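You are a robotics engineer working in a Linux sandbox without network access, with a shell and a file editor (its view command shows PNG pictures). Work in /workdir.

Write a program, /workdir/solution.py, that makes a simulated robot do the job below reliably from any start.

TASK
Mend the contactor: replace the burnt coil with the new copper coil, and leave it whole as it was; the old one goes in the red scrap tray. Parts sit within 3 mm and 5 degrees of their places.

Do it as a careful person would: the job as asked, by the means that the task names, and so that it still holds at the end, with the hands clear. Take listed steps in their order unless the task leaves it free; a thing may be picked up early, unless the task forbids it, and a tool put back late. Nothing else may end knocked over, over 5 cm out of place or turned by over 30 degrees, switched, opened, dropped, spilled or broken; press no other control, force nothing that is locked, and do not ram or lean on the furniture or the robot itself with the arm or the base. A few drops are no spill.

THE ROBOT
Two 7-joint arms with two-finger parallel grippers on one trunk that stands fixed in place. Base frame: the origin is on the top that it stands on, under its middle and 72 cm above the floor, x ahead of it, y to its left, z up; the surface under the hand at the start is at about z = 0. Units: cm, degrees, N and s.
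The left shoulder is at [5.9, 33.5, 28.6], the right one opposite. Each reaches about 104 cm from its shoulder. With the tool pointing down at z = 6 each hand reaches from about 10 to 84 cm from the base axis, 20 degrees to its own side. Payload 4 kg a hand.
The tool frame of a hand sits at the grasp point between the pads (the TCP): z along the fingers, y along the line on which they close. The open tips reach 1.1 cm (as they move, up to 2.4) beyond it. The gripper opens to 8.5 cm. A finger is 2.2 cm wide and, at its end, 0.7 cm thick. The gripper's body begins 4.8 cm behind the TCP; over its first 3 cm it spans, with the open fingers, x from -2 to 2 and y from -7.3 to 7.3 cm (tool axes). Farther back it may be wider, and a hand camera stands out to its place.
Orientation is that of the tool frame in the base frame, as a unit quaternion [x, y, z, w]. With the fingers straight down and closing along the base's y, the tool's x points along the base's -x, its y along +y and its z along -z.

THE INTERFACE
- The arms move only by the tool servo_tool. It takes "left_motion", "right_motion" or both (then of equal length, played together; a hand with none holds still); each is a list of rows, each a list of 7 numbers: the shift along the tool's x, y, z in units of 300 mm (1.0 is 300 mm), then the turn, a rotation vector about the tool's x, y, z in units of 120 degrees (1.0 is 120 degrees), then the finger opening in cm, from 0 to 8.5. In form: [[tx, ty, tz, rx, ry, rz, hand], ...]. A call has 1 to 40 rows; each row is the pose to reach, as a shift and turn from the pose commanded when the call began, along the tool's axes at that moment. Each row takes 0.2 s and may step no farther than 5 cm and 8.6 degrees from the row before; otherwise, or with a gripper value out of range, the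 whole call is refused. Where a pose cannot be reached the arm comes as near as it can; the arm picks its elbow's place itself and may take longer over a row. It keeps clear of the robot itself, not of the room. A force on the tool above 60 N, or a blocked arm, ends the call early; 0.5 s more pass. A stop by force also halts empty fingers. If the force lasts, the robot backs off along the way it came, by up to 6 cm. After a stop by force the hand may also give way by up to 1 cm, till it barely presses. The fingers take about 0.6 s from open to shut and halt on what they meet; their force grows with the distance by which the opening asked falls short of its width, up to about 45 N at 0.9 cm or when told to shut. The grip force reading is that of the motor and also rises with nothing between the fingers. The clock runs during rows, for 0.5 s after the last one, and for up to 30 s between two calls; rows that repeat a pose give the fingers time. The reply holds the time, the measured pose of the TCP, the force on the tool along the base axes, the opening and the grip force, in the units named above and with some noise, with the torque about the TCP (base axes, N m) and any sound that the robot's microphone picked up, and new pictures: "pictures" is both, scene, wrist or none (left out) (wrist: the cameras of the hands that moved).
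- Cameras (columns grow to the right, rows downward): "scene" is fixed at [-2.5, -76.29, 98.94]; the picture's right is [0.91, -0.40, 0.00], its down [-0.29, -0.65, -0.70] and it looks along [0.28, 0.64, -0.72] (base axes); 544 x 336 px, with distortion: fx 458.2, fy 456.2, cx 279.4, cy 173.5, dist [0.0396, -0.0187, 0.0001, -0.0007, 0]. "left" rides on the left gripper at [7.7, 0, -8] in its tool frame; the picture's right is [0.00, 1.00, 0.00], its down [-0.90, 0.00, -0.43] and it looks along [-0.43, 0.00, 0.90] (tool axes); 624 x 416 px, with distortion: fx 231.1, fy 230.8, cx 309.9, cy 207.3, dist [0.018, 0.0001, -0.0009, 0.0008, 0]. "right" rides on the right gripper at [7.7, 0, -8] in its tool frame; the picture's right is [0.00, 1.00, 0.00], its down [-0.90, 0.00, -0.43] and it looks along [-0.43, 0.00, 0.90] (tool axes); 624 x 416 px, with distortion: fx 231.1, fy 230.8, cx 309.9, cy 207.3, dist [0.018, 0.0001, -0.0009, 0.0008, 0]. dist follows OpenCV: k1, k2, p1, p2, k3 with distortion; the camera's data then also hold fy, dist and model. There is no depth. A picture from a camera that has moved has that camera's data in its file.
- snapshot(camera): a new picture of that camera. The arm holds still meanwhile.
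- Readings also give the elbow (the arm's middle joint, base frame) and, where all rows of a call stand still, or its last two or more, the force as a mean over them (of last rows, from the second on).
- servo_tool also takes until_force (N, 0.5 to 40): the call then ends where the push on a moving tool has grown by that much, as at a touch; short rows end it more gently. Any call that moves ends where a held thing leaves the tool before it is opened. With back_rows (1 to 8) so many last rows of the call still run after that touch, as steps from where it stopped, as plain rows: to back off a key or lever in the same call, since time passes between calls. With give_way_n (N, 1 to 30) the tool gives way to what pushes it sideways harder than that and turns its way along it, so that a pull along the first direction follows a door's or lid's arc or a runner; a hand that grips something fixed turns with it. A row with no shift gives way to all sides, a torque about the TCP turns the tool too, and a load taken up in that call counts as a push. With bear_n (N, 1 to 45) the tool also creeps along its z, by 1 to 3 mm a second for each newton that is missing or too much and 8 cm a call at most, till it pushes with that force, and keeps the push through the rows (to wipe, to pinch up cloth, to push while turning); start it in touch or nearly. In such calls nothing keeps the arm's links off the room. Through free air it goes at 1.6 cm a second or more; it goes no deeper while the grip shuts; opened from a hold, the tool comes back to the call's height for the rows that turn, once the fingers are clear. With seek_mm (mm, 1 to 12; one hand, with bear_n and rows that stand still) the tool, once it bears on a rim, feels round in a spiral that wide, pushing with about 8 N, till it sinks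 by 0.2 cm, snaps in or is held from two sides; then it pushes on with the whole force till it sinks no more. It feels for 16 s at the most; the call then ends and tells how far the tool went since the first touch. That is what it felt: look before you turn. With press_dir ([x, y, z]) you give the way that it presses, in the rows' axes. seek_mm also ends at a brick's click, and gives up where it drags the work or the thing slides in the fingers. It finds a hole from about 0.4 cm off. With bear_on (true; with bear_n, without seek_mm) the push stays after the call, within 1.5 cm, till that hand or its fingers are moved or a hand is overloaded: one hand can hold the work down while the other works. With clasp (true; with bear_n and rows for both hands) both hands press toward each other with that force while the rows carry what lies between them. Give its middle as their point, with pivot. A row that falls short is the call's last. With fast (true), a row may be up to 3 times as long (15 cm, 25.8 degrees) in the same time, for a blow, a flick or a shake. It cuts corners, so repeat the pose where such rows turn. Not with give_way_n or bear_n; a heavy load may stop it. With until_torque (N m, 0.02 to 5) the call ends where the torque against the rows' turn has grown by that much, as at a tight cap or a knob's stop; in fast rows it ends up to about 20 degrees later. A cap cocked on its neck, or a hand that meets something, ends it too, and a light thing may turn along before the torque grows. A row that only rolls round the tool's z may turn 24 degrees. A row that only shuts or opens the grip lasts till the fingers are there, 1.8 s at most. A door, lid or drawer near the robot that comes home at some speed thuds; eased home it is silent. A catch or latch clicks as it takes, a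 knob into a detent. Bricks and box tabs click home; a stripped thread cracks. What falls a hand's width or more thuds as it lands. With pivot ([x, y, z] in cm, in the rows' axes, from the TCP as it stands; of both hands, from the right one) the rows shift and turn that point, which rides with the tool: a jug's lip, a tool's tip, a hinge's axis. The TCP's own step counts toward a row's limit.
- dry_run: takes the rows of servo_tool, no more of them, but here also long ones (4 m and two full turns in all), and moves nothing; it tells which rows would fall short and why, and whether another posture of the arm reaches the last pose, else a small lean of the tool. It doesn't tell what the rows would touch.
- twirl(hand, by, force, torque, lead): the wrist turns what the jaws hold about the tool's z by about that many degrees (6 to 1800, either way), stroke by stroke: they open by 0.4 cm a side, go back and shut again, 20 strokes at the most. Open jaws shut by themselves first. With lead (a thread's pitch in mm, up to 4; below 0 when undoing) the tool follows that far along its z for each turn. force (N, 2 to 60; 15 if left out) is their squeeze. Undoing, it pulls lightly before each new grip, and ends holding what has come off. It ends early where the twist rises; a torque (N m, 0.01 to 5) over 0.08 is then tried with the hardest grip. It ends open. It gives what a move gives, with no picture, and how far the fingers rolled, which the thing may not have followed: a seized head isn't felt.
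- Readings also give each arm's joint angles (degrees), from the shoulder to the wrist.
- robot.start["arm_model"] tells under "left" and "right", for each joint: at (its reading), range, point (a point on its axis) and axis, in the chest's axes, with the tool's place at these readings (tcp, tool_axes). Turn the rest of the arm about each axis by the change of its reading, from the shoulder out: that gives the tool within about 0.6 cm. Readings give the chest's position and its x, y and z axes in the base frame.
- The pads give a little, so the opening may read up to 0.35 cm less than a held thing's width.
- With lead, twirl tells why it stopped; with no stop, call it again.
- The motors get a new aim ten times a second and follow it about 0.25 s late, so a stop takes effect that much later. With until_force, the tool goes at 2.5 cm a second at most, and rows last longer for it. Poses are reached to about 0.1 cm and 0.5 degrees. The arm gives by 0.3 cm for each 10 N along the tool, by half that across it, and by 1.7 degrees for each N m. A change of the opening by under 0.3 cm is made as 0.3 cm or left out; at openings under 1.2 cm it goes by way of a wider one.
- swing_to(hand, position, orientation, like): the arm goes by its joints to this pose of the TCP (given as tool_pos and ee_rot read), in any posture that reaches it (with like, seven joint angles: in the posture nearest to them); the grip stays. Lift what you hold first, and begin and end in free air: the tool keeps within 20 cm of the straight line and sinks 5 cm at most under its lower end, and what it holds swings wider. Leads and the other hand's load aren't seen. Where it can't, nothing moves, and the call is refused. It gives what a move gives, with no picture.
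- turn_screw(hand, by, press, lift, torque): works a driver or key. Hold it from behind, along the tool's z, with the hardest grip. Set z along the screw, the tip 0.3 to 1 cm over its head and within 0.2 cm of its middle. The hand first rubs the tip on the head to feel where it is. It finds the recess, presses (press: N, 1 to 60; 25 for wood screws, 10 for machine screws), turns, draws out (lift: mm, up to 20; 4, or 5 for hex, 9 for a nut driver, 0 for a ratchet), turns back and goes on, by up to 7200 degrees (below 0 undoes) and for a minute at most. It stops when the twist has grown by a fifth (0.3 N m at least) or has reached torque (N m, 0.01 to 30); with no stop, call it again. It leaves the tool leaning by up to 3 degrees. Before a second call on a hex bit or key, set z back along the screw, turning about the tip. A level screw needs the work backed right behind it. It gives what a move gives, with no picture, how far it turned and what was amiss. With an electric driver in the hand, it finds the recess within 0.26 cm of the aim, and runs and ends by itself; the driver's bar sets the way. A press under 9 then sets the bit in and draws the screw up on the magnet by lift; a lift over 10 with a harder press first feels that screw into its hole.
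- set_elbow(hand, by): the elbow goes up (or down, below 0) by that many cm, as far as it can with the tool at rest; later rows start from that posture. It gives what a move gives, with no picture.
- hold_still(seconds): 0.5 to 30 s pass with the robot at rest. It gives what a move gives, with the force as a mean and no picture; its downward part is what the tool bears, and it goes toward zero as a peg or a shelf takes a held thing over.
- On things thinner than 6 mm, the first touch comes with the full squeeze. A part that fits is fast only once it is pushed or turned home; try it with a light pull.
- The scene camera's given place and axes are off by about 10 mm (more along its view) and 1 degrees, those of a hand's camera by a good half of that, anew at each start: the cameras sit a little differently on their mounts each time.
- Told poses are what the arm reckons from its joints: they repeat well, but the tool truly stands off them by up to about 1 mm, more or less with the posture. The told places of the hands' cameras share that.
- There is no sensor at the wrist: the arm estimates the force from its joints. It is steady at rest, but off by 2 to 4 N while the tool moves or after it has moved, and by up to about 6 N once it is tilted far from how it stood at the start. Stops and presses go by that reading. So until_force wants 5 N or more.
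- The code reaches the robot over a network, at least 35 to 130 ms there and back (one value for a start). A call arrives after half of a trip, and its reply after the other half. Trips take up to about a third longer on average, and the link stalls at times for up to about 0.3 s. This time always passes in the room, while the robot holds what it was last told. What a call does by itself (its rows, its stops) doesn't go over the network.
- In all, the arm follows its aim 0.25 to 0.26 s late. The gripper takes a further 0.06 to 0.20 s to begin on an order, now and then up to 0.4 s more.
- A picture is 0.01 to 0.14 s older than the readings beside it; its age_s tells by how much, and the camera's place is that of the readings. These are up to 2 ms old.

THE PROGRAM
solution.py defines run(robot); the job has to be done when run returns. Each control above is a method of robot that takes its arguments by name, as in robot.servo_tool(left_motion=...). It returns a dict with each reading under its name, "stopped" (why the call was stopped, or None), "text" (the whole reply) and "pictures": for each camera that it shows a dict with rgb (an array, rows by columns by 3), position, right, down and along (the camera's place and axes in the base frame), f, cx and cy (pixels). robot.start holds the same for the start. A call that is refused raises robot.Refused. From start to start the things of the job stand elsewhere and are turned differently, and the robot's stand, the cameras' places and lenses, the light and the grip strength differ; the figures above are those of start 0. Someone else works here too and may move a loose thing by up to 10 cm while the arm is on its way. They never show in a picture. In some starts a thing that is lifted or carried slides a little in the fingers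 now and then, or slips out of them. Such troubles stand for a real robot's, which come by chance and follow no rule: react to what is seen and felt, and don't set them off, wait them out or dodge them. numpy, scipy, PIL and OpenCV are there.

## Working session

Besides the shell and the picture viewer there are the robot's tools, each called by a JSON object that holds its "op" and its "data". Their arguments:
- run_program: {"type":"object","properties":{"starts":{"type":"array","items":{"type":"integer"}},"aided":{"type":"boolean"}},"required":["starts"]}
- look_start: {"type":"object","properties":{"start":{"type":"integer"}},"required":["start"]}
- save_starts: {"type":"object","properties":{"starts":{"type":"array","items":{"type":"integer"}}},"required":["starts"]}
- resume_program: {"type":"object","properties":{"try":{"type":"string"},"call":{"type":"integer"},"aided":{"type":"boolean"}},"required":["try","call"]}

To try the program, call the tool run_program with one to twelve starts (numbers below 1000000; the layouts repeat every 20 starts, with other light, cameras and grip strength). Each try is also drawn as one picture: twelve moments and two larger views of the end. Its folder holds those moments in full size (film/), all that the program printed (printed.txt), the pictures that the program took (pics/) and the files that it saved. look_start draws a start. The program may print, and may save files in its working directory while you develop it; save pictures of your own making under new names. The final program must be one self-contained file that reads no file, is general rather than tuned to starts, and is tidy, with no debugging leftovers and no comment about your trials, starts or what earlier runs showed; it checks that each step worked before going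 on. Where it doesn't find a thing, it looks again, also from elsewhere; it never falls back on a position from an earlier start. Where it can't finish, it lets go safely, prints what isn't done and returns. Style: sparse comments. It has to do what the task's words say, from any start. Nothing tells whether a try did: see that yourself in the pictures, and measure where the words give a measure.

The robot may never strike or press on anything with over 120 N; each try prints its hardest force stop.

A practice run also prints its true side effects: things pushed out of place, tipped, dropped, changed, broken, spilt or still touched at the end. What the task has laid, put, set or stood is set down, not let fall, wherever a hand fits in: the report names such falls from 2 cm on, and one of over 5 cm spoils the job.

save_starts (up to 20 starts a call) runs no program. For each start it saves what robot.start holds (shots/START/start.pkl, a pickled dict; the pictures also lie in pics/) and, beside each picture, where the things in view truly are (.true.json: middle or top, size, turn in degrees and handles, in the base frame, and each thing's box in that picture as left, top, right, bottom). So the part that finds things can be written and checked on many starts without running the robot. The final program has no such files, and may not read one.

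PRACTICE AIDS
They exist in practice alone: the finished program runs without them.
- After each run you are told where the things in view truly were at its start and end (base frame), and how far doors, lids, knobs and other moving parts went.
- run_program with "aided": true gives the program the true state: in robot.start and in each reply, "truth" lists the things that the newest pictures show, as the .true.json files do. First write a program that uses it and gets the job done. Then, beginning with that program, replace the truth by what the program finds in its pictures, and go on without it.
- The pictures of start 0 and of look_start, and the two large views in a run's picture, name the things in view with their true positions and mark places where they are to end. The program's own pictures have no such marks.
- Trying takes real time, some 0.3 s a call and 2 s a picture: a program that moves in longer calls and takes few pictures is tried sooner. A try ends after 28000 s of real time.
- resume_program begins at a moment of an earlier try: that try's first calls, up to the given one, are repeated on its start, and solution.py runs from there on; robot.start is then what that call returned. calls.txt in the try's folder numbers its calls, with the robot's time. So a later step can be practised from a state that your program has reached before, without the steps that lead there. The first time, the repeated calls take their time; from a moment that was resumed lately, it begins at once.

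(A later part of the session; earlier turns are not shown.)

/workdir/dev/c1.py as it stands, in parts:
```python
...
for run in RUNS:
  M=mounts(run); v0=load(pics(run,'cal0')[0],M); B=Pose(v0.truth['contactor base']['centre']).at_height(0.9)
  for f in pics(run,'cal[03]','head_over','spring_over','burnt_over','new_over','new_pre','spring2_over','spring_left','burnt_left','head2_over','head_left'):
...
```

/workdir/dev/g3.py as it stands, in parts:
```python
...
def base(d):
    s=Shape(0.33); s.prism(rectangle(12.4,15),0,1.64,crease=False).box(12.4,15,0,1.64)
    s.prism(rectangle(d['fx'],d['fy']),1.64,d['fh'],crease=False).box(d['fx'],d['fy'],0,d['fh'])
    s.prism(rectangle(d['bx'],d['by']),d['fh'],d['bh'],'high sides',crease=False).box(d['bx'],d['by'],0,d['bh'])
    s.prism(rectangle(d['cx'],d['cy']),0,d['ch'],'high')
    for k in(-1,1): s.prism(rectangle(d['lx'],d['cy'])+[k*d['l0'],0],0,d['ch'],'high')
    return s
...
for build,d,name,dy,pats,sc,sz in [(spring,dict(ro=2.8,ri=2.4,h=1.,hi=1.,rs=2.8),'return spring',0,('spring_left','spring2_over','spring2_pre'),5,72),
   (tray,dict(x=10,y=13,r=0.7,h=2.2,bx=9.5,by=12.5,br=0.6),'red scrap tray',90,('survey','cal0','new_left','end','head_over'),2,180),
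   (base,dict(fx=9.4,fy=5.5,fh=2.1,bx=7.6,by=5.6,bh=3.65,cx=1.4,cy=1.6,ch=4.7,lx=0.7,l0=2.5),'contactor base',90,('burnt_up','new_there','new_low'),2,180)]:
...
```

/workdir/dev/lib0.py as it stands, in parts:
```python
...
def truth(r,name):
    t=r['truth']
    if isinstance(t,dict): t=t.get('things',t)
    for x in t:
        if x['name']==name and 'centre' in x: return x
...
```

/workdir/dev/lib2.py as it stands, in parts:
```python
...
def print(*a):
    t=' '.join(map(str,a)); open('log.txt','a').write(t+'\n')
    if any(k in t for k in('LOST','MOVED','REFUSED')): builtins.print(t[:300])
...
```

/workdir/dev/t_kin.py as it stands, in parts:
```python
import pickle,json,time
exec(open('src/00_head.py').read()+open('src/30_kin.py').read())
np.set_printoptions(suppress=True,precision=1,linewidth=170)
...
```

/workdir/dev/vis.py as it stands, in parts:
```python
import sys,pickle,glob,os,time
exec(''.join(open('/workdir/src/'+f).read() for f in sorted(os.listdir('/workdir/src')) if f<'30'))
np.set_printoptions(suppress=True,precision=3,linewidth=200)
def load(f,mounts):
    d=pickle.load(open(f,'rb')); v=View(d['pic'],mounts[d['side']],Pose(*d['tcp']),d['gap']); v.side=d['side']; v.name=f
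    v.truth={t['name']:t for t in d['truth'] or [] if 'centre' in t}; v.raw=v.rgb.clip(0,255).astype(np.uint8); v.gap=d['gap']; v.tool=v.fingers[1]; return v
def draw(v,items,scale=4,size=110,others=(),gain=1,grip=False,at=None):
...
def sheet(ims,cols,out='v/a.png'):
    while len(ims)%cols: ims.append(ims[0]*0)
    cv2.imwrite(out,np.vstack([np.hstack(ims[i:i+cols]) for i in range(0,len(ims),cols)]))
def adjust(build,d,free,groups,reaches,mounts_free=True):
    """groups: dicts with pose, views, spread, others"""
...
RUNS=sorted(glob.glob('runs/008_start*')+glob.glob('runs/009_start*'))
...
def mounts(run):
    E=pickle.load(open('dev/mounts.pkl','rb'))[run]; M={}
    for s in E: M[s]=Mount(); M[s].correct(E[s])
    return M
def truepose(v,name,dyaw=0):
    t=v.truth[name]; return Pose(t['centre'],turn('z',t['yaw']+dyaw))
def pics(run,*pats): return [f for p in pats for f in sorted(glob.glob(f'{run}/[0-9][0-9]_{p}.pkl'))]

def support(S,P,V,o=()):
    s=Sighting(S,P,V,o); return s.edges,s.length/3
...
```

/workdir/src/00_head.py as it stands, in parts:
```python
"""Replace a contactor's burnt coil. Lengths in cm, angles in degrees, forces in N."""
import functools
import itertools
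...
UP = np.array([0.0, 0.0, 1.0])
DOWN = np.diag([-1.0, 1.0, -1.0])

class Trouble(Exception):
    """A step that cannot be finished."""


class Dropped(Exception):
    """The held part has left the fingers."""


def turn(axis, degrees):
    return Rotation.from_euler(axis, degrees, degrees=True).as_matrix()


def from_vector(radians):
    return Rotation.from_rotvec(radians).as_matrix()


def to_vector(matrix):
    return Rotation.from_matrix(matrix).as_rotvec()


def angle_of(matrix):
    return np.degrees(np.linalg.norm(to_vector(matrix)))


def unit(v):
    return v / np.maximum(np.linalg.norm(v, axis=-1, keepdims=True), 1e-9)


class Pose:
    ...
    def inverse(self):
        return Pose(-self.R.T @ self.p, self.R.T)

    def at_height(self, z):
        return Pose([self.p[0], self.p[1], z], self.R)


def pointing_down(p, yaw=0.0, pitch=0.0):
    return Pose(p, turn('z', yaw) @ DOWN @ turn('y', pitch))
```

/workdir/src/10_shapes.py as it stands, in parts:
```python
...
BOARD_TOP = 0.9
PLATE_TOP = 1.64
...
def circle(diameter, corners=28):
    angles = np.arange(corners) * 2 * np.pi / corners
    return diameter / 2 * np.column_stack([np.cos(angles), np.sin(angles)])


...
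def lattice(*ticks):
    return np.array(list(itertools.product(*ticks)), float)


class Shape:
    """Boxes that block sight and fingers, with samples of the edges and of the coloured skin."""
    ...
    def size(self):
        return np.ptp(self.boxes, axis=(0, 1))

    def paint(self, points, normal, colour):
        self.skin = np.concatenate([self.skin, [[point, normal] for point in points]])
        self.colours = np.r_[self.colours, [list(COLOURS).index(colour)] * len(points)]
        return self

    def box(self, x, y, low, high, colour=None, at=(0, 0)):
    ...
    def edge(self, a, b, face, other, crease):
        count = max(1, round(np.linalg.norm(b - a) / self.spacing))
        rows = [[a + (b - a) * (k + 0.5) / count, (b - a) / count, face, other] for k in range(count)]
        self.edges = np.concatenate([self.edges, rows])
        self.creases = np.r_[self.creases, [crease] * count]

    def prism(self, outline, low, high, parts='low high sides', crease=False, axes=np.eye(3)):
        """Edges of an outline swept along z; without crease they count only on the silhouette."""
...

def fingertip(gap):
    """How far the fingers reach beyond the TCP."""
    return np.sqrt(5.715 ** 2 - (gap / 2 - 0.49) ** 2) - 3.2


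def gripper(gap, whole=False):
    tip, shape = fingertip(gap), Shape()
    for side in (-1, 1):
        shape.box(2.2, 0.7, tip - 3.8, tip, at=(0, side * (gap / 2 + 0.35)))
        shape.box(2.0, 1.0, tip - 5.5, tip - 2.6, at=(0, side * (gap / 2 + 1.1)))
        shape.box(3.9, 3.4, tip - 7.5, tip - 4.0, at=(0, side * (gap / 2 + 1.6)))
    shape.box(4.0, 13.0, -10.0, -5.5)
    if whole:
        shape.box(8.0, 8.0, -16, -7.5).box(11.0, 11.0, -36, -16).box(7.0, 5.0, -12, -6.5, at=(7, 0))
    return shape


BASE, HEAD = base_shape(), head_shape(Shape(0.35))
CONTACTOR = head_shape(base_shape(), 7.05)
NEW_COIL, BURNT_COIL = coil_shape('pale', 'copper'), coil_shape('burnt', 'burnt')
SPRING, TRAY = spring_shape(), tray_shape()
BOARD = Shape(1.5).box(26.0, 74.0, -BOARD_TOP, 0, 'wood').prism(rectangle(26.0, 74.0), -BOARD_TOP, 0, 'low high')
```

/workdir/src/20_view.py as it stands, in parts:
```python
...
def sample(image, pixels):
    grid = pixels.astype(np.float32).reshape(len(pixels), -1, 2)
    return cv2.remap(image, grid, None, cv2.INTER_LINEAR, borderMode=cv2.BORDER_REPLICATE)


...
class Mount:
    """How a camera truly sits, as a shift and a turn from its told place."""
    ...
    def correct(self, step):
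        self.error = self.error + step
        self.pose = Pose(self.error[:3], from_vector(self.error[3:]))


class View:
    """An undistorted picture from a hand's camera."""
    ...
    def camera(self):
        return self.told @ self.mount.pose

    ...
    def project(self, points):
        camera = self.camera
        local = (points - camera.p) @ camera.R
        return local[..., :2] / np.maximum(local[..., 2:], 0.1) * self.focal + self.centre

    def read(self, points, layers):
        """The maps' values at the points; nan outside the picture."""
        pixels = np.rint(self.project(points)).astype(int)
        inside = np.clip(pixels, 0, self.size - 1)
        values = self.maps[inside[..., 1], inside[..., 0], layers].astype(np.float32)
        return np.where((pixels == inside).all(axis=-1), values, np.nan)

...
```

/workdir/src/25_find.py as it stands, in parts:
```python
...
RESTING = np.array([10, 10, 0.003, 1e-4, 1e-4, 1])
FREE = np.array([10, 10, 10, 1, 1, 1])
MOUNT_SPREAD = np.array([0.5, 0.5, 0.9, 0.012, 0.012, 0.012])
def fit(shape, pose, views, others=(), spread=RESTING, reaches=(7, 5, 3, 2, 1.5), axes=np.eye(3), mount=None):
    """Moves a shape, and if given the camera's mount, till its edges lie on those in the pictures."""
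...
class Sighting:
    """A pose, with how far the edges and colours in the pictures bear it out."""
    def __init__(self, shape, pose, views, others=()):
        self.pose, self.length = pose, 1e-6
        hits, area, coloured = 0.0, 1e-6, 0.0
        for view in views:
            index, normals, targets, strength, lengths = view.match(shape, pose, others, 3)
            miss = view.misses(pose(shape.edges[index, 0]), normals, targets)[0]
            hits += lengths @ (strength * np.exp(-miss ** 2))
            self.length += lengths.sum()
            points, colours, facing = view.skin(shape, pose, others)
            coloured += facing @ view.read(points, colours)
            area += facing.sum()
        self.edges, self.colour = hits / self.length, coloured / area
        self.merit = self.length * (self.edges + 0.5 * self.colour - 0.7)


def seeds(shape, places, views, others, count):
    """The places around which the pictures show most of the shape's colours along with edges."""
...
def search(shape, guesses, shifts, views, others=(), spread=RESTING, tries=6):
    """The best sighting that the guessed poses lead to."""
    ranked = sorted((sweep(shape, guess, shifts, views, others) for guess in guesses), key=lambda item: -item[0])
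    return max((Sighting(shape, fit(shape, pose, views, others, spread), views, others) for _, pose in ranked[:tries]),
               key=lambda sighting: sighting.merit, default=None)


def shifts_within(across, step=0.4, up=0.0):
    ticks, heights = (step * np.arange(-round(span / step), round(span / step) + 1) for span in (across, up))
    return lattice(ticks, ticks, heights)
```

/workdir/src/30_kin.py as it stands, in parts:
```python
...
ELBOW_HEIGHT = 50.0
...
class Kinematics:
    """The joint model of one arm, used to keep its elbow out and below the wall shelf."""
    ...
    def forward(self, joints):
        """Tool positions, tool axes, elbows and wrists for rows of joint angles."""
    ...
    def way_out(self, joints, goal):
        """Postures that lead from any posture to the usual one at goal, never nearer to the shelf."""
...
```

View /workdir/v/a.png

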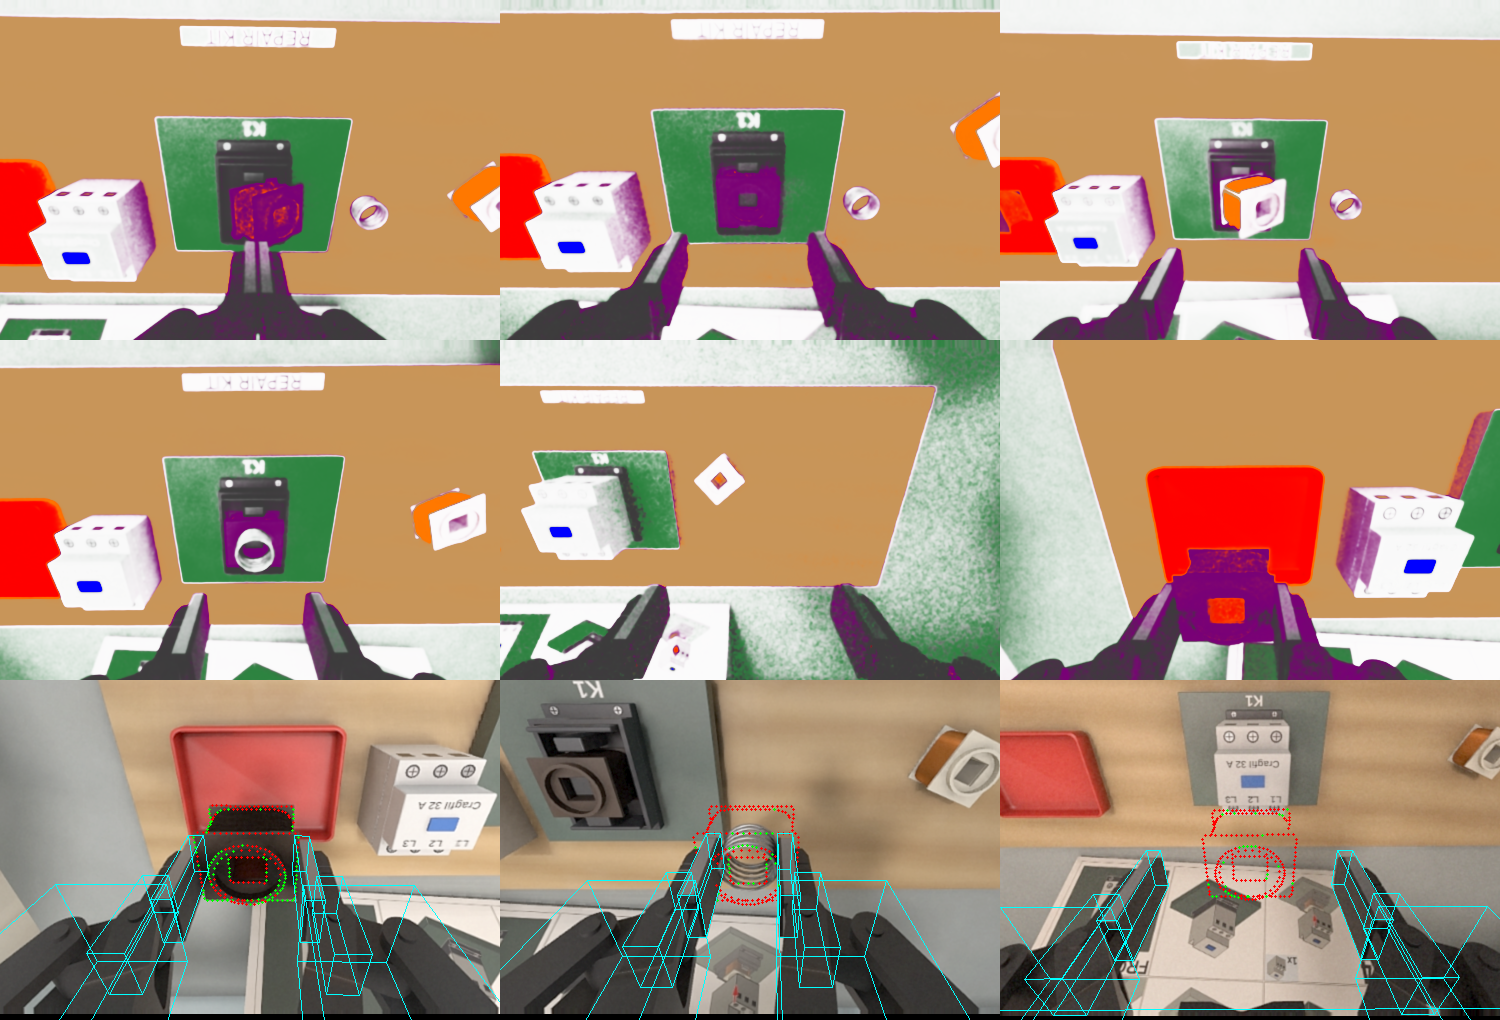

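```bash
cd /workdir && python - <<'E'
s=open('src/00_head.py').read()
s=s.replace('''class Trouble(Exception):
    """A step that cannot be finished."""


class Dropped(Exception):
    """The held part has left the fingers."""
''','''class Setback(Exception):
    """A step that went wrong and may be tried again after a new look."""
''')
s=s.replace('''def unit(v):''','''def lean_of(axis):
    """The angle between a unit vector and the vertical."""
    return np.degrees(np.arccos(np.clip(axis[..., 2], -1, 1)))


def unit(v):''')
s=s.replace('''    def at_height(self, z):
        return Pose([self.p[0], self.p[1], z], self.R)
''','''    def at_height(self, z):
        return Pose([self.p[0], self.p[1], z], self.R)

    def backed(self, distance):
        return self + -distance * self.R[:, 2]

    def near(self, other, distance, degrees):
        return np.linalg.norm(self.p - other.p) < distance and angle_of(self.R @ other.R.T) < degrees
''')
open('src/00_head.py','w').write(s)
s=open('src/10_shapes.py').read()
s=s.replace('''def fingertip(gap):''','''def clearance(shape, pose, other, place):
    """The distance between the boxes of two things, at least; below 0 where they overlap."""
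    crossed = np.cross(pose.R.T[:, None], place.R.T).reshape(9, 3)
    axes = unit(np.vstack([pose.R.T, place.R.T, crossed[np.linalg.norm(crossed, axis=1) > 0.05]])).T
    (middles, halves), (others, widths) = (
        (at(boxes.mean(axis=1)) @ axes, np.ptp(boxes, axis=1) @ np.abs(at.R.T @ axes) / 2)
        for boxes, at in ((shape.boxes, pose), (other.boxes, place)))
    return (np.abs(middles[:, None] - others) - halves[:, None] - widths).max(axis=2).min()


def fingertip(gap):''')
s=s.replace("def gripper(gap, whole=False):","@functools.lru_cache\ndef gripper(gap, whole=False):")
s=s.replace("""        shape.box(2.0, 1.0, tip - 5.5, tip - 2.6, at=(0, side * (gap / 2 + 1.1)))
""","""        shape.box(1.6, 0.6, tip - 4.0, tip - 1.6, at=(0, side * (gap / 2 + 1.0)))
        shape.box(1.6, 1.3, tip - 5.5, tip - 2.7, at=(0, side * (gap / 2 + 1.35)))
""")
s+='''DESK = Shape().box(300, 300, -5, 0)
TRUNK = Shape().box(22, 26, 0, 45)
LEAFLET = Shape().box(10, 120, -5, 29, at=(5, 0))
'''
open('src/10_shapes.py','w').write(s)
E
cat > src/40_arm.py <<'E'


# ---------------------------------------------------------------- moving an arm

class Arm:
    def __init__(self, robot, side):
        self.robot, self.side = robot, side
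        self.model, self.mount = Kinematics(robot.start, side), Mount()
        self.outward = self.model.outward
        self.doorstep = pointing_down([28, 38 * self.outward, 22])
        self.reply = robot.start
        self.aim = self.pose
        self.opening = 8.5
        self.parked = False
        self.load = self.in_hand = self.gripped = None

    def reading(self, name):
        return self.reply[f'{self.side}_{name}']

    @property
    def pose(self):
        return Pose(self.reading('tool_pos'), Rotation.from_quat(self.reading('ee_rot')).as_matrix())

    @property
    def gap(self):
        return self.reading('finger_gap')

    def heard(self, sound):
        return any(line.startswith('heard') and sound in line for line in self.reply['text'].splitlines())

    def call(self, control, goal=None, **arguments):
        """Runs a control, keeps track of the load, and tells why it was stopped, if it was."""
        try:
            self.reply = getattr(self.robot, control)(**arguments)
        except self.robot.Refused as refusal:
            raise Setback(f'a move was refused: {refusal}') from refusal
        stopped = self.reply['stopped']
        if goal:
            self.aim, self.parked = self.pose if stopped else goal, False
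        if self.load:
            part = self.load
            part.pose = self.pose @ self.in_hand
            if 'left the tool' in (stopped or '') or self.gap < self.gripped - 0.3:
                self.load = None
                part.lose()
                raise Setback(f'the {part.name} slipped out of the fingers')
        return stopped

    def look(self):
        self.call('snapshot', camera=self.side)
        return View(self.reply['pictures'][self.side], self.mount, self.pose, self.gap)

    def move(self, goal=None, opening=None, step=2.0, hold=1, **options):
        goal = goal or self.aim
        if opening is not None:
            self.opening = min(opening, 8.5)
        way = self.aim.inverse() @ goal
        spin = np.degrees(to_vector(way.R))
        count = int(np.clip(np.ceil(max(np.linalg.norm(way.p) / step, np.linalg.norm(spin) / 6)), 1, 40 - hold))
        rows = [[*map(float, np.r_[way.p / 30, spin / 120] * min(k + 1, count) / count), float(self.opening)]
                for k in range(count + hold)]
        return self.call('servo_tool', goal, **{f'{self.side}_motion': rows}, **options)

    def glide(self, goal, **options):
        """A straight move that should meet nothing."""
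        if not self.aim.near(goal, 0.01, 0.1) and (self.move(goal, **options) or not self.pose.near(goal, 0.7, 3)):
            raise Setback(f'the {self.side} hand did not get to where it was sent')

    def press(self, force, **options):
        """Bears straight down from where the tool is."""
        self.move(hold=6, bear_n=force, press_dir=(-UP @ self.aim.R).tolist(), **options)
        self.aim = self.pose

    def swing(self, goal, posture):
        try:
            stopped = self.call('swing_to', goal, hand=self.side, position=goal.p.tolist(), like=posture.tolist(),
                                orientation=Rotation.from_matrix(goal.R).as_quat().tolist())
        except Setback as setback:
            if not isinstance(setback.__cause__, self.robot.Refused):
                raise
            stopped = self.move(goal)
        if stopped:
            raise Setback(f'the {self.side} arm was stopped on its way')

    def between(self, start, goal):
        """Poses along the straight way, turning round the side on which the wrist has room."""
        a, b = (Rotation.from_matrix(pose.R @ DOWN).as_euler('ZYX', degrees=True) for pose in (start, goal))
        for angles in a, b:
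            angles[0] = self.outward * ((self.outward * angles[0] + 100) % 360 - 100)
        count = 2 + int(np.linalg.norm(goal.p - start.p) / 2.5 + np.abs(b - a).max() / 20)
        return [Pose(start.p + share * (goal.p - start.p),
                     Rotation.from_euler('ZYX', a + share * (b - a), degrees=True).as_matrix() @ DOWN)
                for share in np.linspace(0, 1, count)]

    def straight(self, a, b):
        share = np.linspace(0, 1, 9)[:, None]
        tcp, R, elbow, _ = self.model.forward(a + share * (b - a))
        stray = tcp - tcp[0] - share * (tcp[-1] - tcp[0])
        lean = R[:, :, 2] - unit(R[0, :, 2] + share * (R[-1, :, 2] - R[0, :, 2]))
        return (np.abs(stray).max() < 1.0 and stray[:, 2].min() > -0.4 and np.abs(lean).max() < 0.08
                and np.abs(b - a).max() < 120 and elbow[:, 2].max() < max(elbow[0, 2], ELBOW_HEIGHT + 5) + 0.5)

    def travel(self, goal):
        """Goes along the straight way in swings, which keep the arm in its usual posture."""
        stops = [(pose, self.model.posture(pose)) for pose in self.between(self.aim, goal)]
        if stops[-1][1] is None:
            raise Setback(f'the {self.side} hand cannot reach {goal.p.round(1)}')
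        stops = [stop for stop in stops if stop[1] is not None]
        while stops:
            now = np.array(self.reading('joint angles'))
            k = max(i for i, (_, posture) in enumerate(stops) if i == 0 or self.straight(now, posture))
            self.swing(*stops[k])
            stops = stops[k + 1:]

    def unfold(self):
        for posture in self.model.way_out(np.array(self.reading('joint angles')), self.doorstep):
            self.swing(self.model.pose(posture), posture)
E
cat > src/50_things.py <<'E'


# ---------------------------------------------------------------- the things of the job

def yawed(ups, step, span=360):
    """Orientations that turn each of a thing's directions upward, at every yaw."""
    tips = [from_vector(unit(np.cross(up, UP) + [1e-6, 0, 0]) * np.radians(lean_of(up))) for up in unit(np.array(ups))]
    return [turn('z', yaw) @ tip for tip in tips for yaw in range(0, span, step)]


class Thing:
    """Something that stands flat; its pose is that of the middle of its foot."""

    def __init__(self, name, shape):
        self.name, self.shape, self.solid = name, shape, shape
        self.pose = self.last_seen = None
        self.rests = yawed([UP], 10, 180)
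        self.half = np.zeros(3)

    def lose(self):
        self.pose, self.last_seen = None, self.pose or self.last_seen

    def height(self, R):
        return np.abs(R[2]) @ self.half


Grip = collections.namedtuple('Grip', 'tool width cost square')


class Part(Thing):
    """A part of the contactor; its pose is that of its middle."""

    def __init__(self, name, shape, size, seat, lead, depth):
        super().__init__(name, shape)
        self.half, self.seat, self.lead = np.array(size) / 2, Pose(seat * UP), lead
        self.solid = Shape().box(*size[:2], -self.half[2], self.half[2])
        self.round = size[0] == size[1]
        if self.round:
            self.twins = [turn('z', yaw) @ turn('x', flip) for yaw in range(0, 360, 30) for flip in (0, 180)]
            self.rests = [np.eye(3)] + yawed([[1, 0, 0]], 15, 180)
            self.leans = yawed([turn('y', tilt)[2] for tilt in (15, 30, 45, 60, 75)], 20)
        else:
            self.twins = [np.eye(3), turn('z', 180)]
            self.rests = yawed([UP, -UP], 15, 180) + yawed([[1, 0, 0], [0, 1, 0]], 15)
            heights = np.linspace(-0.98, 0.98, 45)
            self.leans = yawed([turn('z', 68.75 * k % 180) @ [np.sqrt(1 - z * z), 0, z]
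                                for k, z in enumerate(heights)], 20)
        self.grips = list(self.ways_to_grip(depth))

    def ways_to_grip(self, depth):
        """Square grips come along the part's axis, as seating needs; the others are for righting it."""
        for yaw, pitch in itertools.product(range(0, 360, 30 if self.round else 90), range(0, 360, 15)):
            R, width = pointing_down([0, 0, 0], yaw, pitch).R, 2 * self.half[int(yaw % 180 == 0)]
            holds = [(deep, aside, cost + 12 * abs(aside) + 10 * (width > 7), False)
                     for deep, cost in ((0.7, 12), (0.2, 18), (-0.5, 45)) for aside in (0, -0.5, 0.5)]
            if pitch % 180 == 0 if self.round else pitch == yaw % 180 == 0:
                holds.append((depth, 0, 0, True))
            for deep, aside, cost, square in holds:
                yield Grip(Pose(R @ [aside, 0, deep - fingertip(width)], R), width, cost, square)

    def twin_near(self, pose, R):
        """The same placing of the part, with its axes as near as may be to the given ones."""
        if self.round:
            axis = pose.R[:, 2] * np.sign(pose.R[:, 2] @ R[:, 2] + 1e-9)
            return Pose(pose.p, Rotation.align_vectors([axis], [R[:, 2]])[0].as_matrix() @ R)
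        return Pose(pose.p, max((pose.R @ twin for twin in self.twins), key=lambda each: np.trace(each @ R.T)))

    def tidy(self, pose):
        """For a round part: axes with z upward and y level."""
        if not self.round:
            return pose
        axis = pose.R[:, 2] * np.sign(pose.R[2, 2] + 1e-9)
        yaw = np.degrees(np.arctan2(axis[1], axis[0])) if lean_of(axis) > 5 else 0
        return self.twin_near(pose, turn('z', yaw) @ turn('y', lean_of(axis)))


def lettering(pose, view):
    """The pattern of the print on the head's top."""
    face = lattice(np.linspace(-1.9, 1.9, 29), np.linspace(-2.6, 2.6, 39), [3.2])
    grey = np.log(sample(view.tones, view.project(pose(face)))[:, 0, 0] + 6).reshape(29, 39)
    return unit((cv2.GaussianBlur(grey, (0, 0), 0.8) - cv2.GaussianBlur(grey, (0, 0), 3)).ravel())
E
cat > src/60_bench.py <<'E'


# ---------------------------------------------------------------- knowing where everything is

class Bench:
    def __init__(self, robot):
        self.arms = [Arm(robot, 'right'), Arm(robot, 'left')]
        self.arm = self.arms[0]
        self.board = Thing('board', BOARD)
        self.base = Thing('contactor base', BASE)
        self.tray = Thing('scrap tray', TRAY)
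        self.head = Part('head', HEAD, (7.6, 5.6, 6.8), seat=7.05, lead=1.3, depth=0.7)
        self.spring = Part('spring', SPRING, (2.72, 2.72, 2.0), seat=6.26, lead=0.45, depth=0.3)
        self.old = Part('burnt coil', BURNT_COIL, (3.8, 4.4, 3.2), seat=4.08, lead=2.25, depth=-0.1)
        self.new = Part('new coil', NEW_COIL, (3.8, 4.4, 3.2), seat=4.08, lead=2.25, depth=-0.1)
        self.parts = [self.head, self.spring, self.old, self.new]
        self.things = [self.base, self.tray, *self.parts]
        self.print = None

    def other(self, arm):
        return self.arms[arm is self.arms[0]]

    def screens(self, but):
        """What may hide a thing."""
        return [(thing.shape, thing.pose) for thing in self.things
                if thing.pose and thing is not but and thing.shape.opaque]

    def obstacles(self, but=None):
        fixed = [(DESK, Pose()), (TRUNK, Pose())]
        if self.board.pose:
            fixed += [(BOARD, self.board.pose), (LEAFLET, self.board.pose @ Pose([14, 0, 0], turn('y', 19)))]
        return fixed + [(thing.solid, thing.pose) for thing in self.things if thing.pose and thing is not but]

    def room(self, shape, pose, but=None):
        return min(clearance(shape, pose, *obstacle) for obstacle in self.obstacles(but))

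    def level(self, places):
        """The height of the flat surface under each place."""
        level = np.zeros(places.shape[:-1])
        for thing, z in ((self.board, 0), (self.tray, 0.4), (self.base, PLATE_TOP)):
            if thing.pose:
                inside = (np.abs(thing.pose.inverse()(places)) < thing.shape.size / 2)[..., :2].all(axis=-1)
                level = np.where(inside, BOARD_TOP + z, level)
        return level

    def seated(self, part):
        if not part.pose or self.arm.load is part:
            return False
        seat = self.base.pose @ part.seat
        pose = part.pose if part is self.head else part.twin_near(part.pose, seat.R)
        return pose.near(seat, 0.3, 5)

    # ---- moving about

    def go(self, arm, goal):
        """Takes the hand and its load over to a pose, high enough to clear everything."""
        bodies = [(gripper(arm.gap, whole=True), Pose())] + ([(arm.load.solid, arm.in_hand)] if arm.load else [])
        lowest = min(arm.aim.p[2], goal.p[2]) if all(thing.pose for thing in self.things) else 17
        for height in np.arange(min(lowest, 24), 24.5, 0.5):
            a, b = (pose.at_height(max(height, pose.p[2])) for pose in (arm.aim, goal))
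            if all(clearance(shape, pose @ offset, *obstacle) > 1.4 for pose in arm.between(a, b)
                   for shape, offset in bodies for obstacle in self.obstacles(arm.load)[2:]):
                break
        arm.glide(a)
        arm.travel(b)
        arm.glide(goal)

    def park(self, arm):
        if not arm.parked:
            if arm.outward * arm.aim.p[1] < 44:
                self.go(arm, arm.doorstep)
            self.go(arm, pointing_down([21, 57 * arm.outward, 22], 45 * arm.outward))
            arm.parked = True

    def use(self, arm):
        self.park(self.other(arm))
        self.arm = arm
        if arm.parked:
            arm.travel(arm.doorstep)

    def look_round(self, place, count, height=13.0):
        """Pictures of a place from up to count sides."""
        views = []
        for arm in (self.arm, self.other(self.arm)):
            for yaw, pitch in ((0, 0), (60, 0), (-55, 0), (120, 0), (0, -20), (0, 20), (45, 20), (180, 0)):
                pose = pointing_down(place, yaw * arm.outward, pitch).backed(height - 2)
                if (len(views) < count and not self.other(arm).load and arm.model.posture(pose) is not None
                        and self.room(gripper(arm.gap, whole=True), pose, arm.load) > 1.5):
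                    self.use(arm)
                    self.go(arm, pose)
                    views.append(arm.look())
        return views

    # ---- getting the bearings

    def find_contactor(self):
        tiles = lattice(np.arange(18, 52, 7.5), np.arange(-30, 35, 7.5), [BOARD_TOP])
        for yaws, x, y in (([0], 30, 22), (range(-90, 90, 6), 34, 14), (range(-90, 90, 6), 26, 12)):
            for arm in self.arms:
                self.use(arm)
                arm.travel(pointing_down([x, y * arm.outward, 24]))
                guesses = [Pose(tile, turn('z', yaw)) for tile in tiles for yaw in yaws]
                seen = search(CONTACTOR, guesses, shifts_within(3.75, 0.75), [arm.look()], spread=UPRIGHT)
                if seen.edges > 0.45 and seen.colour > 0.6 and seen.length > 300:
                    return seen.pose.at_height(BOARD_TOP)
        raise Setback('the contactor is not in sight')

    def calibrate(self, arm, rough):
        """Finds how the hand's camera sits, from the contactor as seen from several sides."""
        self.use(arm)
        views = []
        for shift, yaw, pitch in (([2, 0, 19], 0, 0), ([0, 0, 15], 50, 0), ([0, 0, 15], -45, 0), ([-2, 0, 15], 0, -20)):
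            pose = pointing_down(rough.p + shift, yaw * arm.outward, pitch)
            if arm.model.posture(pose) is not None:
                arm.travel(pose)
                views.append(arm.look())
        places = [search(CONTACTOR, [rough], shifts_within(3, 0.5, 2), [view], spread=UPRIGHT).pose.p for view in views]
        rows = np.vstack([np.hstack([np.eye(3), -view.camera.R]) for view in views] + [[0, 0, 10, 0, 0, 0]])
        first = np.linalg.lstsq(rows, np.r_[np.ravel(places), 10 * BOARD_TOP], rcond=None)[0]
        arm.mount.correct(np.r_[first[3:], 0, 0, 0])
        pose = fit(CONTACTOR, Pose(first[:3], rough.R).at_height(BOARD_TOP), views,
                   reaches=(8, 6, 5, 4, 3, 2, 2, 1.5), mount=arm.mount)
        if len(views) < 3 or Sighting(CONTACTOR, pose, views).edges < 0.6:
            arm.mount.correct(-arm.mount.error)
            raise Setback(f'the {arm.side} camera could not be set true')
        return pose, views

    def take_bearings(self):
        pose, views = self.find_contactor(), []
        for arm in (self.arm, self.other(self.arm)):
            pose, more = self.calibrate(arm, pose)
            views += more
        self.base.pose = pose
        for part in (self.head, self.spring, self.old):
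            part.pose = pose @ part.seat
        self.print = lettering(self.head.pose, views[-len(more)])
        self.board.pose = search(BOARD, [pose], shifts_within(8), views, self.screens(None)).pose
        for thing in (self.tray, self.new):
            self.find(thing, views)

    # ---- keeping track

    def standing(self, thing, pose):
        """The pose laid flat on the surface under it, where it is nearly so."""
        axis = np.abs(pose.R[2]).argmax()
        up = pose.R[:, axis] * np.sign(pose.R[2, axis])
        if thing is self.spring and axis < 2:
            up = unit(UP - pose.R[:, 2] * pose.R[2, 2])
        R = from_vector(unit(np.cross(up, UP)) * np.radians(lean_of(up))) @ pose.R
        heights = [self.level(pose.p) + (thing.half[axis] if thing in self.parts else 0)]
        if thing in self.parts and axis == 2 and np.linalg.norm((pose.p - self.base.pose.p)[:2]) < 0.3:
            heights.append((self.base.pose @ thing.seat).p[2])
        flat = [Pose(pose.p, R).at_height(z) for z in heights]
        return next((each for each in flat if each.near(pose, 0.25, 5)), None)

    def confirm(self, thing, views, reach=0.8):
        """Looks for a thing near its known pose: True if it is there, None if that place is hidden."""
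        others = self.screens(thing)
        seen = Sighting(thing.shape, thing.pose, views, others)
        if seen.length < 0.3 * Sighting(thing.shape, thing.pose, views).length or seen.length < 50:
            return None
        flat = thing not in self.parts or self.standing(thing, thing.pose)
        spread = RESTING if flat else np.array([0.1, 0.1, 0.1, 0.02, 0.02, 0.02])
        seen = max(Sighting(thing.shape, fit(thing.shape, thing.pose, views, others, spread, (4, 3, 2, 1.5)), views, others),
                   search(thing.shape, [thing.pose], shifts_within(reach, 0.2), views, others, spread),
                   key=lambda each: each.merit)
        if seen.sure:
            self.note(thing, seen.pose, views)
        return seen.sure

    def note(self, thing, pose, views):
        if thing is self.head:
            for view in views:
                if pose.R[:, 2] @ unit(view.camera.p - pose.p) > 0.6:
                    pattern = lettering(pose, view)
                    if pattern[::-1] @ self.print > pattern @ self.print + 0.25:
                        pose = pose @ Pose(R=turn('z', 180))
        thing.pose = thing.tidy(pose) if thing in self.parts else pose

    def check(self, thing, view):
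        """Insists that a thing is still where it was, as far as the picture tells."""
        if self.confirm(thing, [view]) is False:
            thing.lose()
            raise Setback(f'the {thing.name} is not where it was')

    def identify(self, thing, place, views, thorough):
        """The best sighting of a thing about a place: lying flat, or if thorough in any pose."""
        others = self.screens(thing)
        level = BOARD_TOP if thing not in self.parts else self.level(place)
        guesses = [Pose(place, R).at_height(level + thing.height(R)) for R in thing.rests]
        shifts = shifts_within(0.2 * thing.shape.size.max() + 1.2, 0.5)
        best = search(thing.shape, guesses, shifts, views, others, FREE if thorough and thing in self.parts else RESTING)
        if thorough and thing in self.parts and not (best.edges > 0.7 and self.standing(thing, best.pose)):
            guesses = [Pose(place, R) for R in thing.rests + thing.leans]
            best = max(best, search(thing.shape, guesses, shifts_within(1.5, 0.5, 1.5), views, others, FREE, 25),
                       key=lambda each: each.merit)
        return best

    def places(self, middle, across, along):
        """Where a thing's middle may be: on a flat surface, or higher up on the contactor."""
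        grid = middle * [1, 1, 0] + lattice(np.arange(-across, across, 0.8), np.arange(-along, along, 0.8), [0])
        grid += self.level(grid)[:, None] * UP
        raised = grid[grid[:, 2] > BOARD_TOP + 1]
        grid = np.vstack([grid] + [raised + z * UP for z in np.arange(1, 7.5)])
        return grid[self.board.pose.inverse()(grid)[:, 0] < 15]

    def find(self, thing, views=()):
        """Searches for a thing: round where it was last seen, then all over the board and beside it."""
        lookouts = [(thing.last_seen.p * [1, 1, 0] + 6 * UP, 2)] if thing.last_seen and not views else []
        lookouts += [(self.board.pose([x, y, 8]), 1) for x in (0, -9) for y in (-14, 14, -30, 30, 0)]
        views, tried = list(views), []
        grid = self.places(self.board.pose.p, 26, 48) + max(thing.half.min(), 1) * UP
        for lookout in [None] * bool(views) + lookouts:
            if lookout:
                views = views[-4:] + self.look_round(*lookout)
            for place in seeds(thing.shape, grid, views, self.screens(thing), 3):
                if any(np.linalg.norm(place - each) < 2.5 for each in tried):
                    continue
                tried.append(place)
                close = self.look_round(place, 3 if thing in self.parts else 1)
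                for place in seeds(thing.shape, grid[np.linalg.norm(grid - place, axis=1) < 5], close,
                                   self.screens(thing), 1) if close else ():
                    seen = self.identify(thing, place, close, True)
                    if seen.sure:
                        return self.note(thing, thing in self.parts and self.standing(thing, seen.pose) or seen.pose, close)
        raise Setback(f'the {thing.name} is not to be found')

    def review(self):
        """After a setback: finds what is lost and makes sure of the rest."""
        for thing in self.things:
            if not thing.pose:
                self.find(thing)
        for thing in self.things:
            if self.confirm(thing, self.look_round(thing.pose.p, 1)) is False:
                thing.lose()
                self.find(thing)
E
python - <<'E'
s=open('/workdir/src/25_find.py').read()
s=s.replace("FREE = np","UPRIGHT = np.array([10, 10, 10, 0.01, 0.01, 1])\nFREE = np")
s=s.replace("""        self.merit = self.length * (self.edges + 0.5 * self.colour - 0.7)
""","""        self.merit = self.length * (self.edges + 0.5 * self.colour - 0.7)
        self.sure = bool(self.edges > 0.42 and self.colour > 0.45 and self.length > 50)
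""")
open('/workdir/src/25_find.py','w').write(s)
s=open('/workdir/src/00_head.py').read()
open('/workdir/src/00_head.py','w').write(s.replace("import functools","import collections\nimport functools"))
s=open('/workdir/dev/vis.py').read()
open('/workdir/dev/vis.py','w').write(s.replace("if f<'30'","if f<'65'"))
E
cat > dev/t1.py <<'E'
exec(open('dev/vis.py').read())
# confirm(): quality of true sightings and of sightings where the thing is not
class R: start=pickle.load(open('shots/0/start.pkl','rb'))
b=Bench(R); NM={'contactor head':b.head,'return spring':b.spring,'burnt coil':b.old,'new copper coil':b.new,'red scrap tray':b.tray,'contactor base':b.base}
res={}
for run in RUNS:
    M=mounts(run)
    for t in b.things: t.pose=None
    for f in sorted(glob.glob(run+'/[0-9][0-9]_*.pkl')):
        v=load(f,M); tag=f.split('/')[-1][3:-4]
        if 'stopped' in tag: continue
        for n,t in v.truth.items():
            if n in NM:
                P=truepose(v,n,90); NM[n].pose=P if NM[n] in b.parts else P.at_height(0.9); NM[n].tilt=t['tilt']
        b.board.pose=b.base.pose+[0.5,0,0] if b.base.pose else None
        if tag.split('_')[-1] in('over','pre','left','end') :
            th={'head':b.head,'spring':b.spring,'burnt':b.old,'new':b.new,'end':b.head}[tag.split('_')[0].strip('2')]
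            if th.tilt>3: continue
            o=b.screens(th); P=th.pose
            s=Sighting(th.shape,fit(th.shape,P,[v],o,RESTING,(4,3,2,1.5)),[v],o)
            res.setdefault(tag,[]).append([s.edges,s.colour,s.length,*np.abs(s.pose.p-P.p)[:2]])
        elif tag.split('_')[-1] in('there','low','up'):
            th={'head':b.head,'spring':b.spring,'burnt':b.old,'new':b.new}[tag.split('_')[0].strip('2')]
            P=th.pose; o=[]
            if th is b.spring: P=th.twin_near(P,v.tool.R@DOWN)
            s=Sighting(th.shape,fit(th.shape,P,[v],o,np.array([.5,.1,.5,.01,.1,.01]),(4,3,2,1.5),axes=v.tool.R),[v],o)
            res.setdefault(tag,[]).append([s.edges,s.colour,s.length,*np.abs(s.pose.p-P.p)[[0,2]]])
for k,a in res.items():
    a=np.array(a); print('%-14s n=%d edges %.2f %.2f colour %.2f %.2f len %4d  err %.2f %.2f'%(k,len(a),a[:,0].min(),np.median(a[:,0]),a[:,1].min(),np.median(a[:,1]),a[:,2].min(),a[:,3].max(),a[:,4].max()))
E
time python dev/t1.py
```

```text
head_over      n=15 edges 0.79 0.87 colour 0.92 0.93 len  743  err 0.15 0.11
head_pre       n=15 edges 0.56 0.71 colour 0.55 0.64 len 1034  err 0.15 0.12
head_up        n=15 edges 0.62 0.72 colour 0.52 0.63 len  950  err 0.13 0.07
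head_there     n=15 edges 0.67 0.73 colour 0.56 0.65 len  951  err 0.15 0.08
head_low       n=15 edges 0.63 0.70 colour 0.55 0.63 len  914  err 0.12 0.08
head_left      n=15 edges 0.78 0.84 colour 0.88 0.91 len  747  err 0.18 0.08
spring_over    n=15 edges 0.79 0.85 colour 0.67 0.76 len  198  err 0.11 0.13
spring_pre     n=15 edges 0.58 0.68 colour 0.19 0.30 len  283  err 0.12 0.11
spring_up      n=15 edges 0.59 0.70 colour 0.22 0.31 len  276  err 0.31 0.45
spring_there   n=15 edges 0.65 0.74 colour 0.30 0.37 len  281  err 0.14 0.19
spring_low     n=15 edges 0.67 0.73 colour 0.26 0.35 len  276  err 0.24 0.40
spring_left    n=15 edges 0.73 0.80 colour 0.71 0.81 len  184  err 0.13 0.13
burnt_over     n=15 edges 0.65 0.73 colour 0.83 0.87 len  499  err 0.12 0.12
burnt_pre      n=15 edges 0.64 0.70 colour 0.65 0.82 len  703  err 0.13 0.11
burnt_up       n=14 edges 0.66 0.77 colour 0.74 0.88 len  858  err 0.14 0.07
burnt_there    n=14 edges 0.59 0.76 colour 0.71 0.81 len  858  err 0.13 0.11
burnt_low      n=14 edges 0.62 0.76 colour 0.62 0.76 len  859  err 0.12 0.10
burnt_left     n=14 edges 0.68 0.75 colour 0.70 0.76 len  617  err 0.16 0.11
new_over       n=14 edges 0.72 0.86 colour 0.73 0.81 len  603  err 0.10 0.15
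new_pre        n=14 edges 0.78 0.87 colour 0.65 0.72 len  872  err 0.11 0.17
new_up         n=14 edges 0.75 0.86 colour 0.58 0.66 len  716  err 0.13 0.09
new_there      n=14 edges 0.74 0.81 colour 0.54 0.57 len  709  err 0.12 0.10
new_low        n=14 edges 0.75 0.82 colour 0.53 0.56 len  709  err 0.10 0.09
new_left       n=11 edges 0.72 0.87 colour 0.79 0.81 len  482  err 0.15 0.16
spring2_over   n=16 edges 0.73 0.79 colour 0.71 0.82 len  185  err 0.14 0.14
spring2_pre    n=16 edges 0.60 0.74 colour 0.28 0.50 len  239  err 0.18 0.14
spring2_up     n=13 edges 0.68 0.79 colour 0.31 0.39 len  271  err 0.20 0.22
spring2_there  n=13 edges 0.61 0.70 colour 0.26 0.37 len  273  err 0.22 0.32
spring2_low    n=13 edges 0.62 0.69 colour 0.21 0.31 len  288  err 0.29 0.40
spring2_left   n=10 edges 0.57 0.68 colour 0.75 0.82 len  206  err 0.12 0.10
head2_over     n=13 edges 0.77 0.85 colour 0.87 0.91 len  743  err 0.17 0.09
head2_pre      n=13 edges 0.62 0.69 colour 0.53 0.65 len 1034  err 0.14 0.07
head2_up       n=13 edges 0.64 0.71 colour 0.56 0.65 len  907  err 0.13 0.06
head2_there    n=13 edges 0.60 0.71 colour 0.53 0.64 len  944  err 0.11 0.08
head2_low      n=13 edges 0.61 0.73 colour 0.54 0.63 len  943  err 0.14 0.07
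end            n=11 edges 0.74 0.86 colour 0.93 0.95 len  710  err 0.16 0.09
real	2m38.506s
user	2m34.462s
sys	0m5.526s
```

```bash
cd /workdir && cat > dev/g4.py <<'E'
exec(open('dev/vis.py').read())
def spring(d):
    s=Shape(0.5,opaque=False).box(2.7,2.7,-1,1)
    a=np.radians([0,30,60,90,120,150,180]); arc=np.column_stack([d['r']+d['w']*np.cos(a),d['h']+d['w']*np.sin(a)])
    prof=np.vstack([arc,arc[::-1]*[1,-1]]); n=unit((np.roll(prof,-1,0)-prof)[:,::-1]*[1,-1])
    for yaw in np.arange(0,360,12):
        T=turn('z',yaw)
        for k,(r,z) in enumerate(prof):
            s.edge(T@[r,-.13,z],T@[r,.13,z],T@[n[k,0],0,n[k,1]],T@[n[k-1,0],0,n[k-1,1]],False)
    s.spacing=.27; s.prism(circle(d['rs']),-0.9,0.9,'sides')
    return s.paint([[0,0,0]],[0,0,0],'pale')
d=dict(r=1.28,w=0.08,h=0.9,rs=2.68); S=spring(d); G=[]
for run in RUNS:
    M=mounts(run)
    for f in pics(run,'spring*_there','spring*_up','spring*_pre','spring2_over'):
        v=load(f,M)
        if 'return spring' not in v.truth or v.truth['return spring']['tilt']>2: continue
        P=Pose(v.truth['return spring']['centre']); Q=fit(S,P,[v],reaches=(4,3,2))
        if support(S,Q,[v])[0]>0.4: G.append(dict(pose=Q,views=[v],spread=RESTING,true=P))
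for g in G: g['spread']=np.array([10,10,1e-4,1e-4,1e-4,1e-4])
d=adjust(spring,d,list(d),G,(2,2,2,1.5,1.5,1.5),False); S=spring(d)
for nm,SS in (('old',SPRING),('new',S)):
  for tag in('there','up','pre','over'):
    e=[]
    for g in G:
        v=g['views'][0]
        if tag not in v.name: continue
        Q=fit(SS,g['pose'],[v],(),np.array([.5,.1,.5,.01,.01,.001]),(3,2,1.5),axes=v.tool.R); e.append([*(Q.p-g['pose'].p),support(SS,Q,[v])[0]])
    print(nm,tag,np.mean(e,0),np.std(e,0))
H=[g for g in G if 'there' in g['views'][0].name or 'up' in g['views'][0].name]
sheet([draw(g['views'][0],[(S,g['pose'])],5,76,gain=1.3) for g in H[::7][:8]],4)
E
python dev/g4.py
```

```text
{'r': 1.278, 'w': 0.088, 'h': 0.827, 'rs': 2.74} rms 0.3272558988207293 5652
old there [ 0.02   0.012 -0.031  0.736] [0.056 0.013 0.07  0.05 ]
old up [ 0.007  0.009 -0.015  0.745] [0.061 0.014 0.078 0.047]
old pre [-0.01   0.001  0.011  0.734] [0.047 0.008 0.06  0.064]
old over [ 0.032  0.019 -0.061  0.792] [0.025 0.011 0.072 0.026]
new there [ 0.011  0.    -0.014  0.766] [0.055 0.006 0.069 0.052]
new up [ 0.002  0.001 -0.004  0.766] [0.047 0.008 0.062 0.057]
new pre [-0.01   0.001  0.014  0.772] [0.034 0.005 0.048 0.043]
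new over [ 0.019  0.004 -0.043  0.773] [0.023 0.004 0.055 0.026]
```

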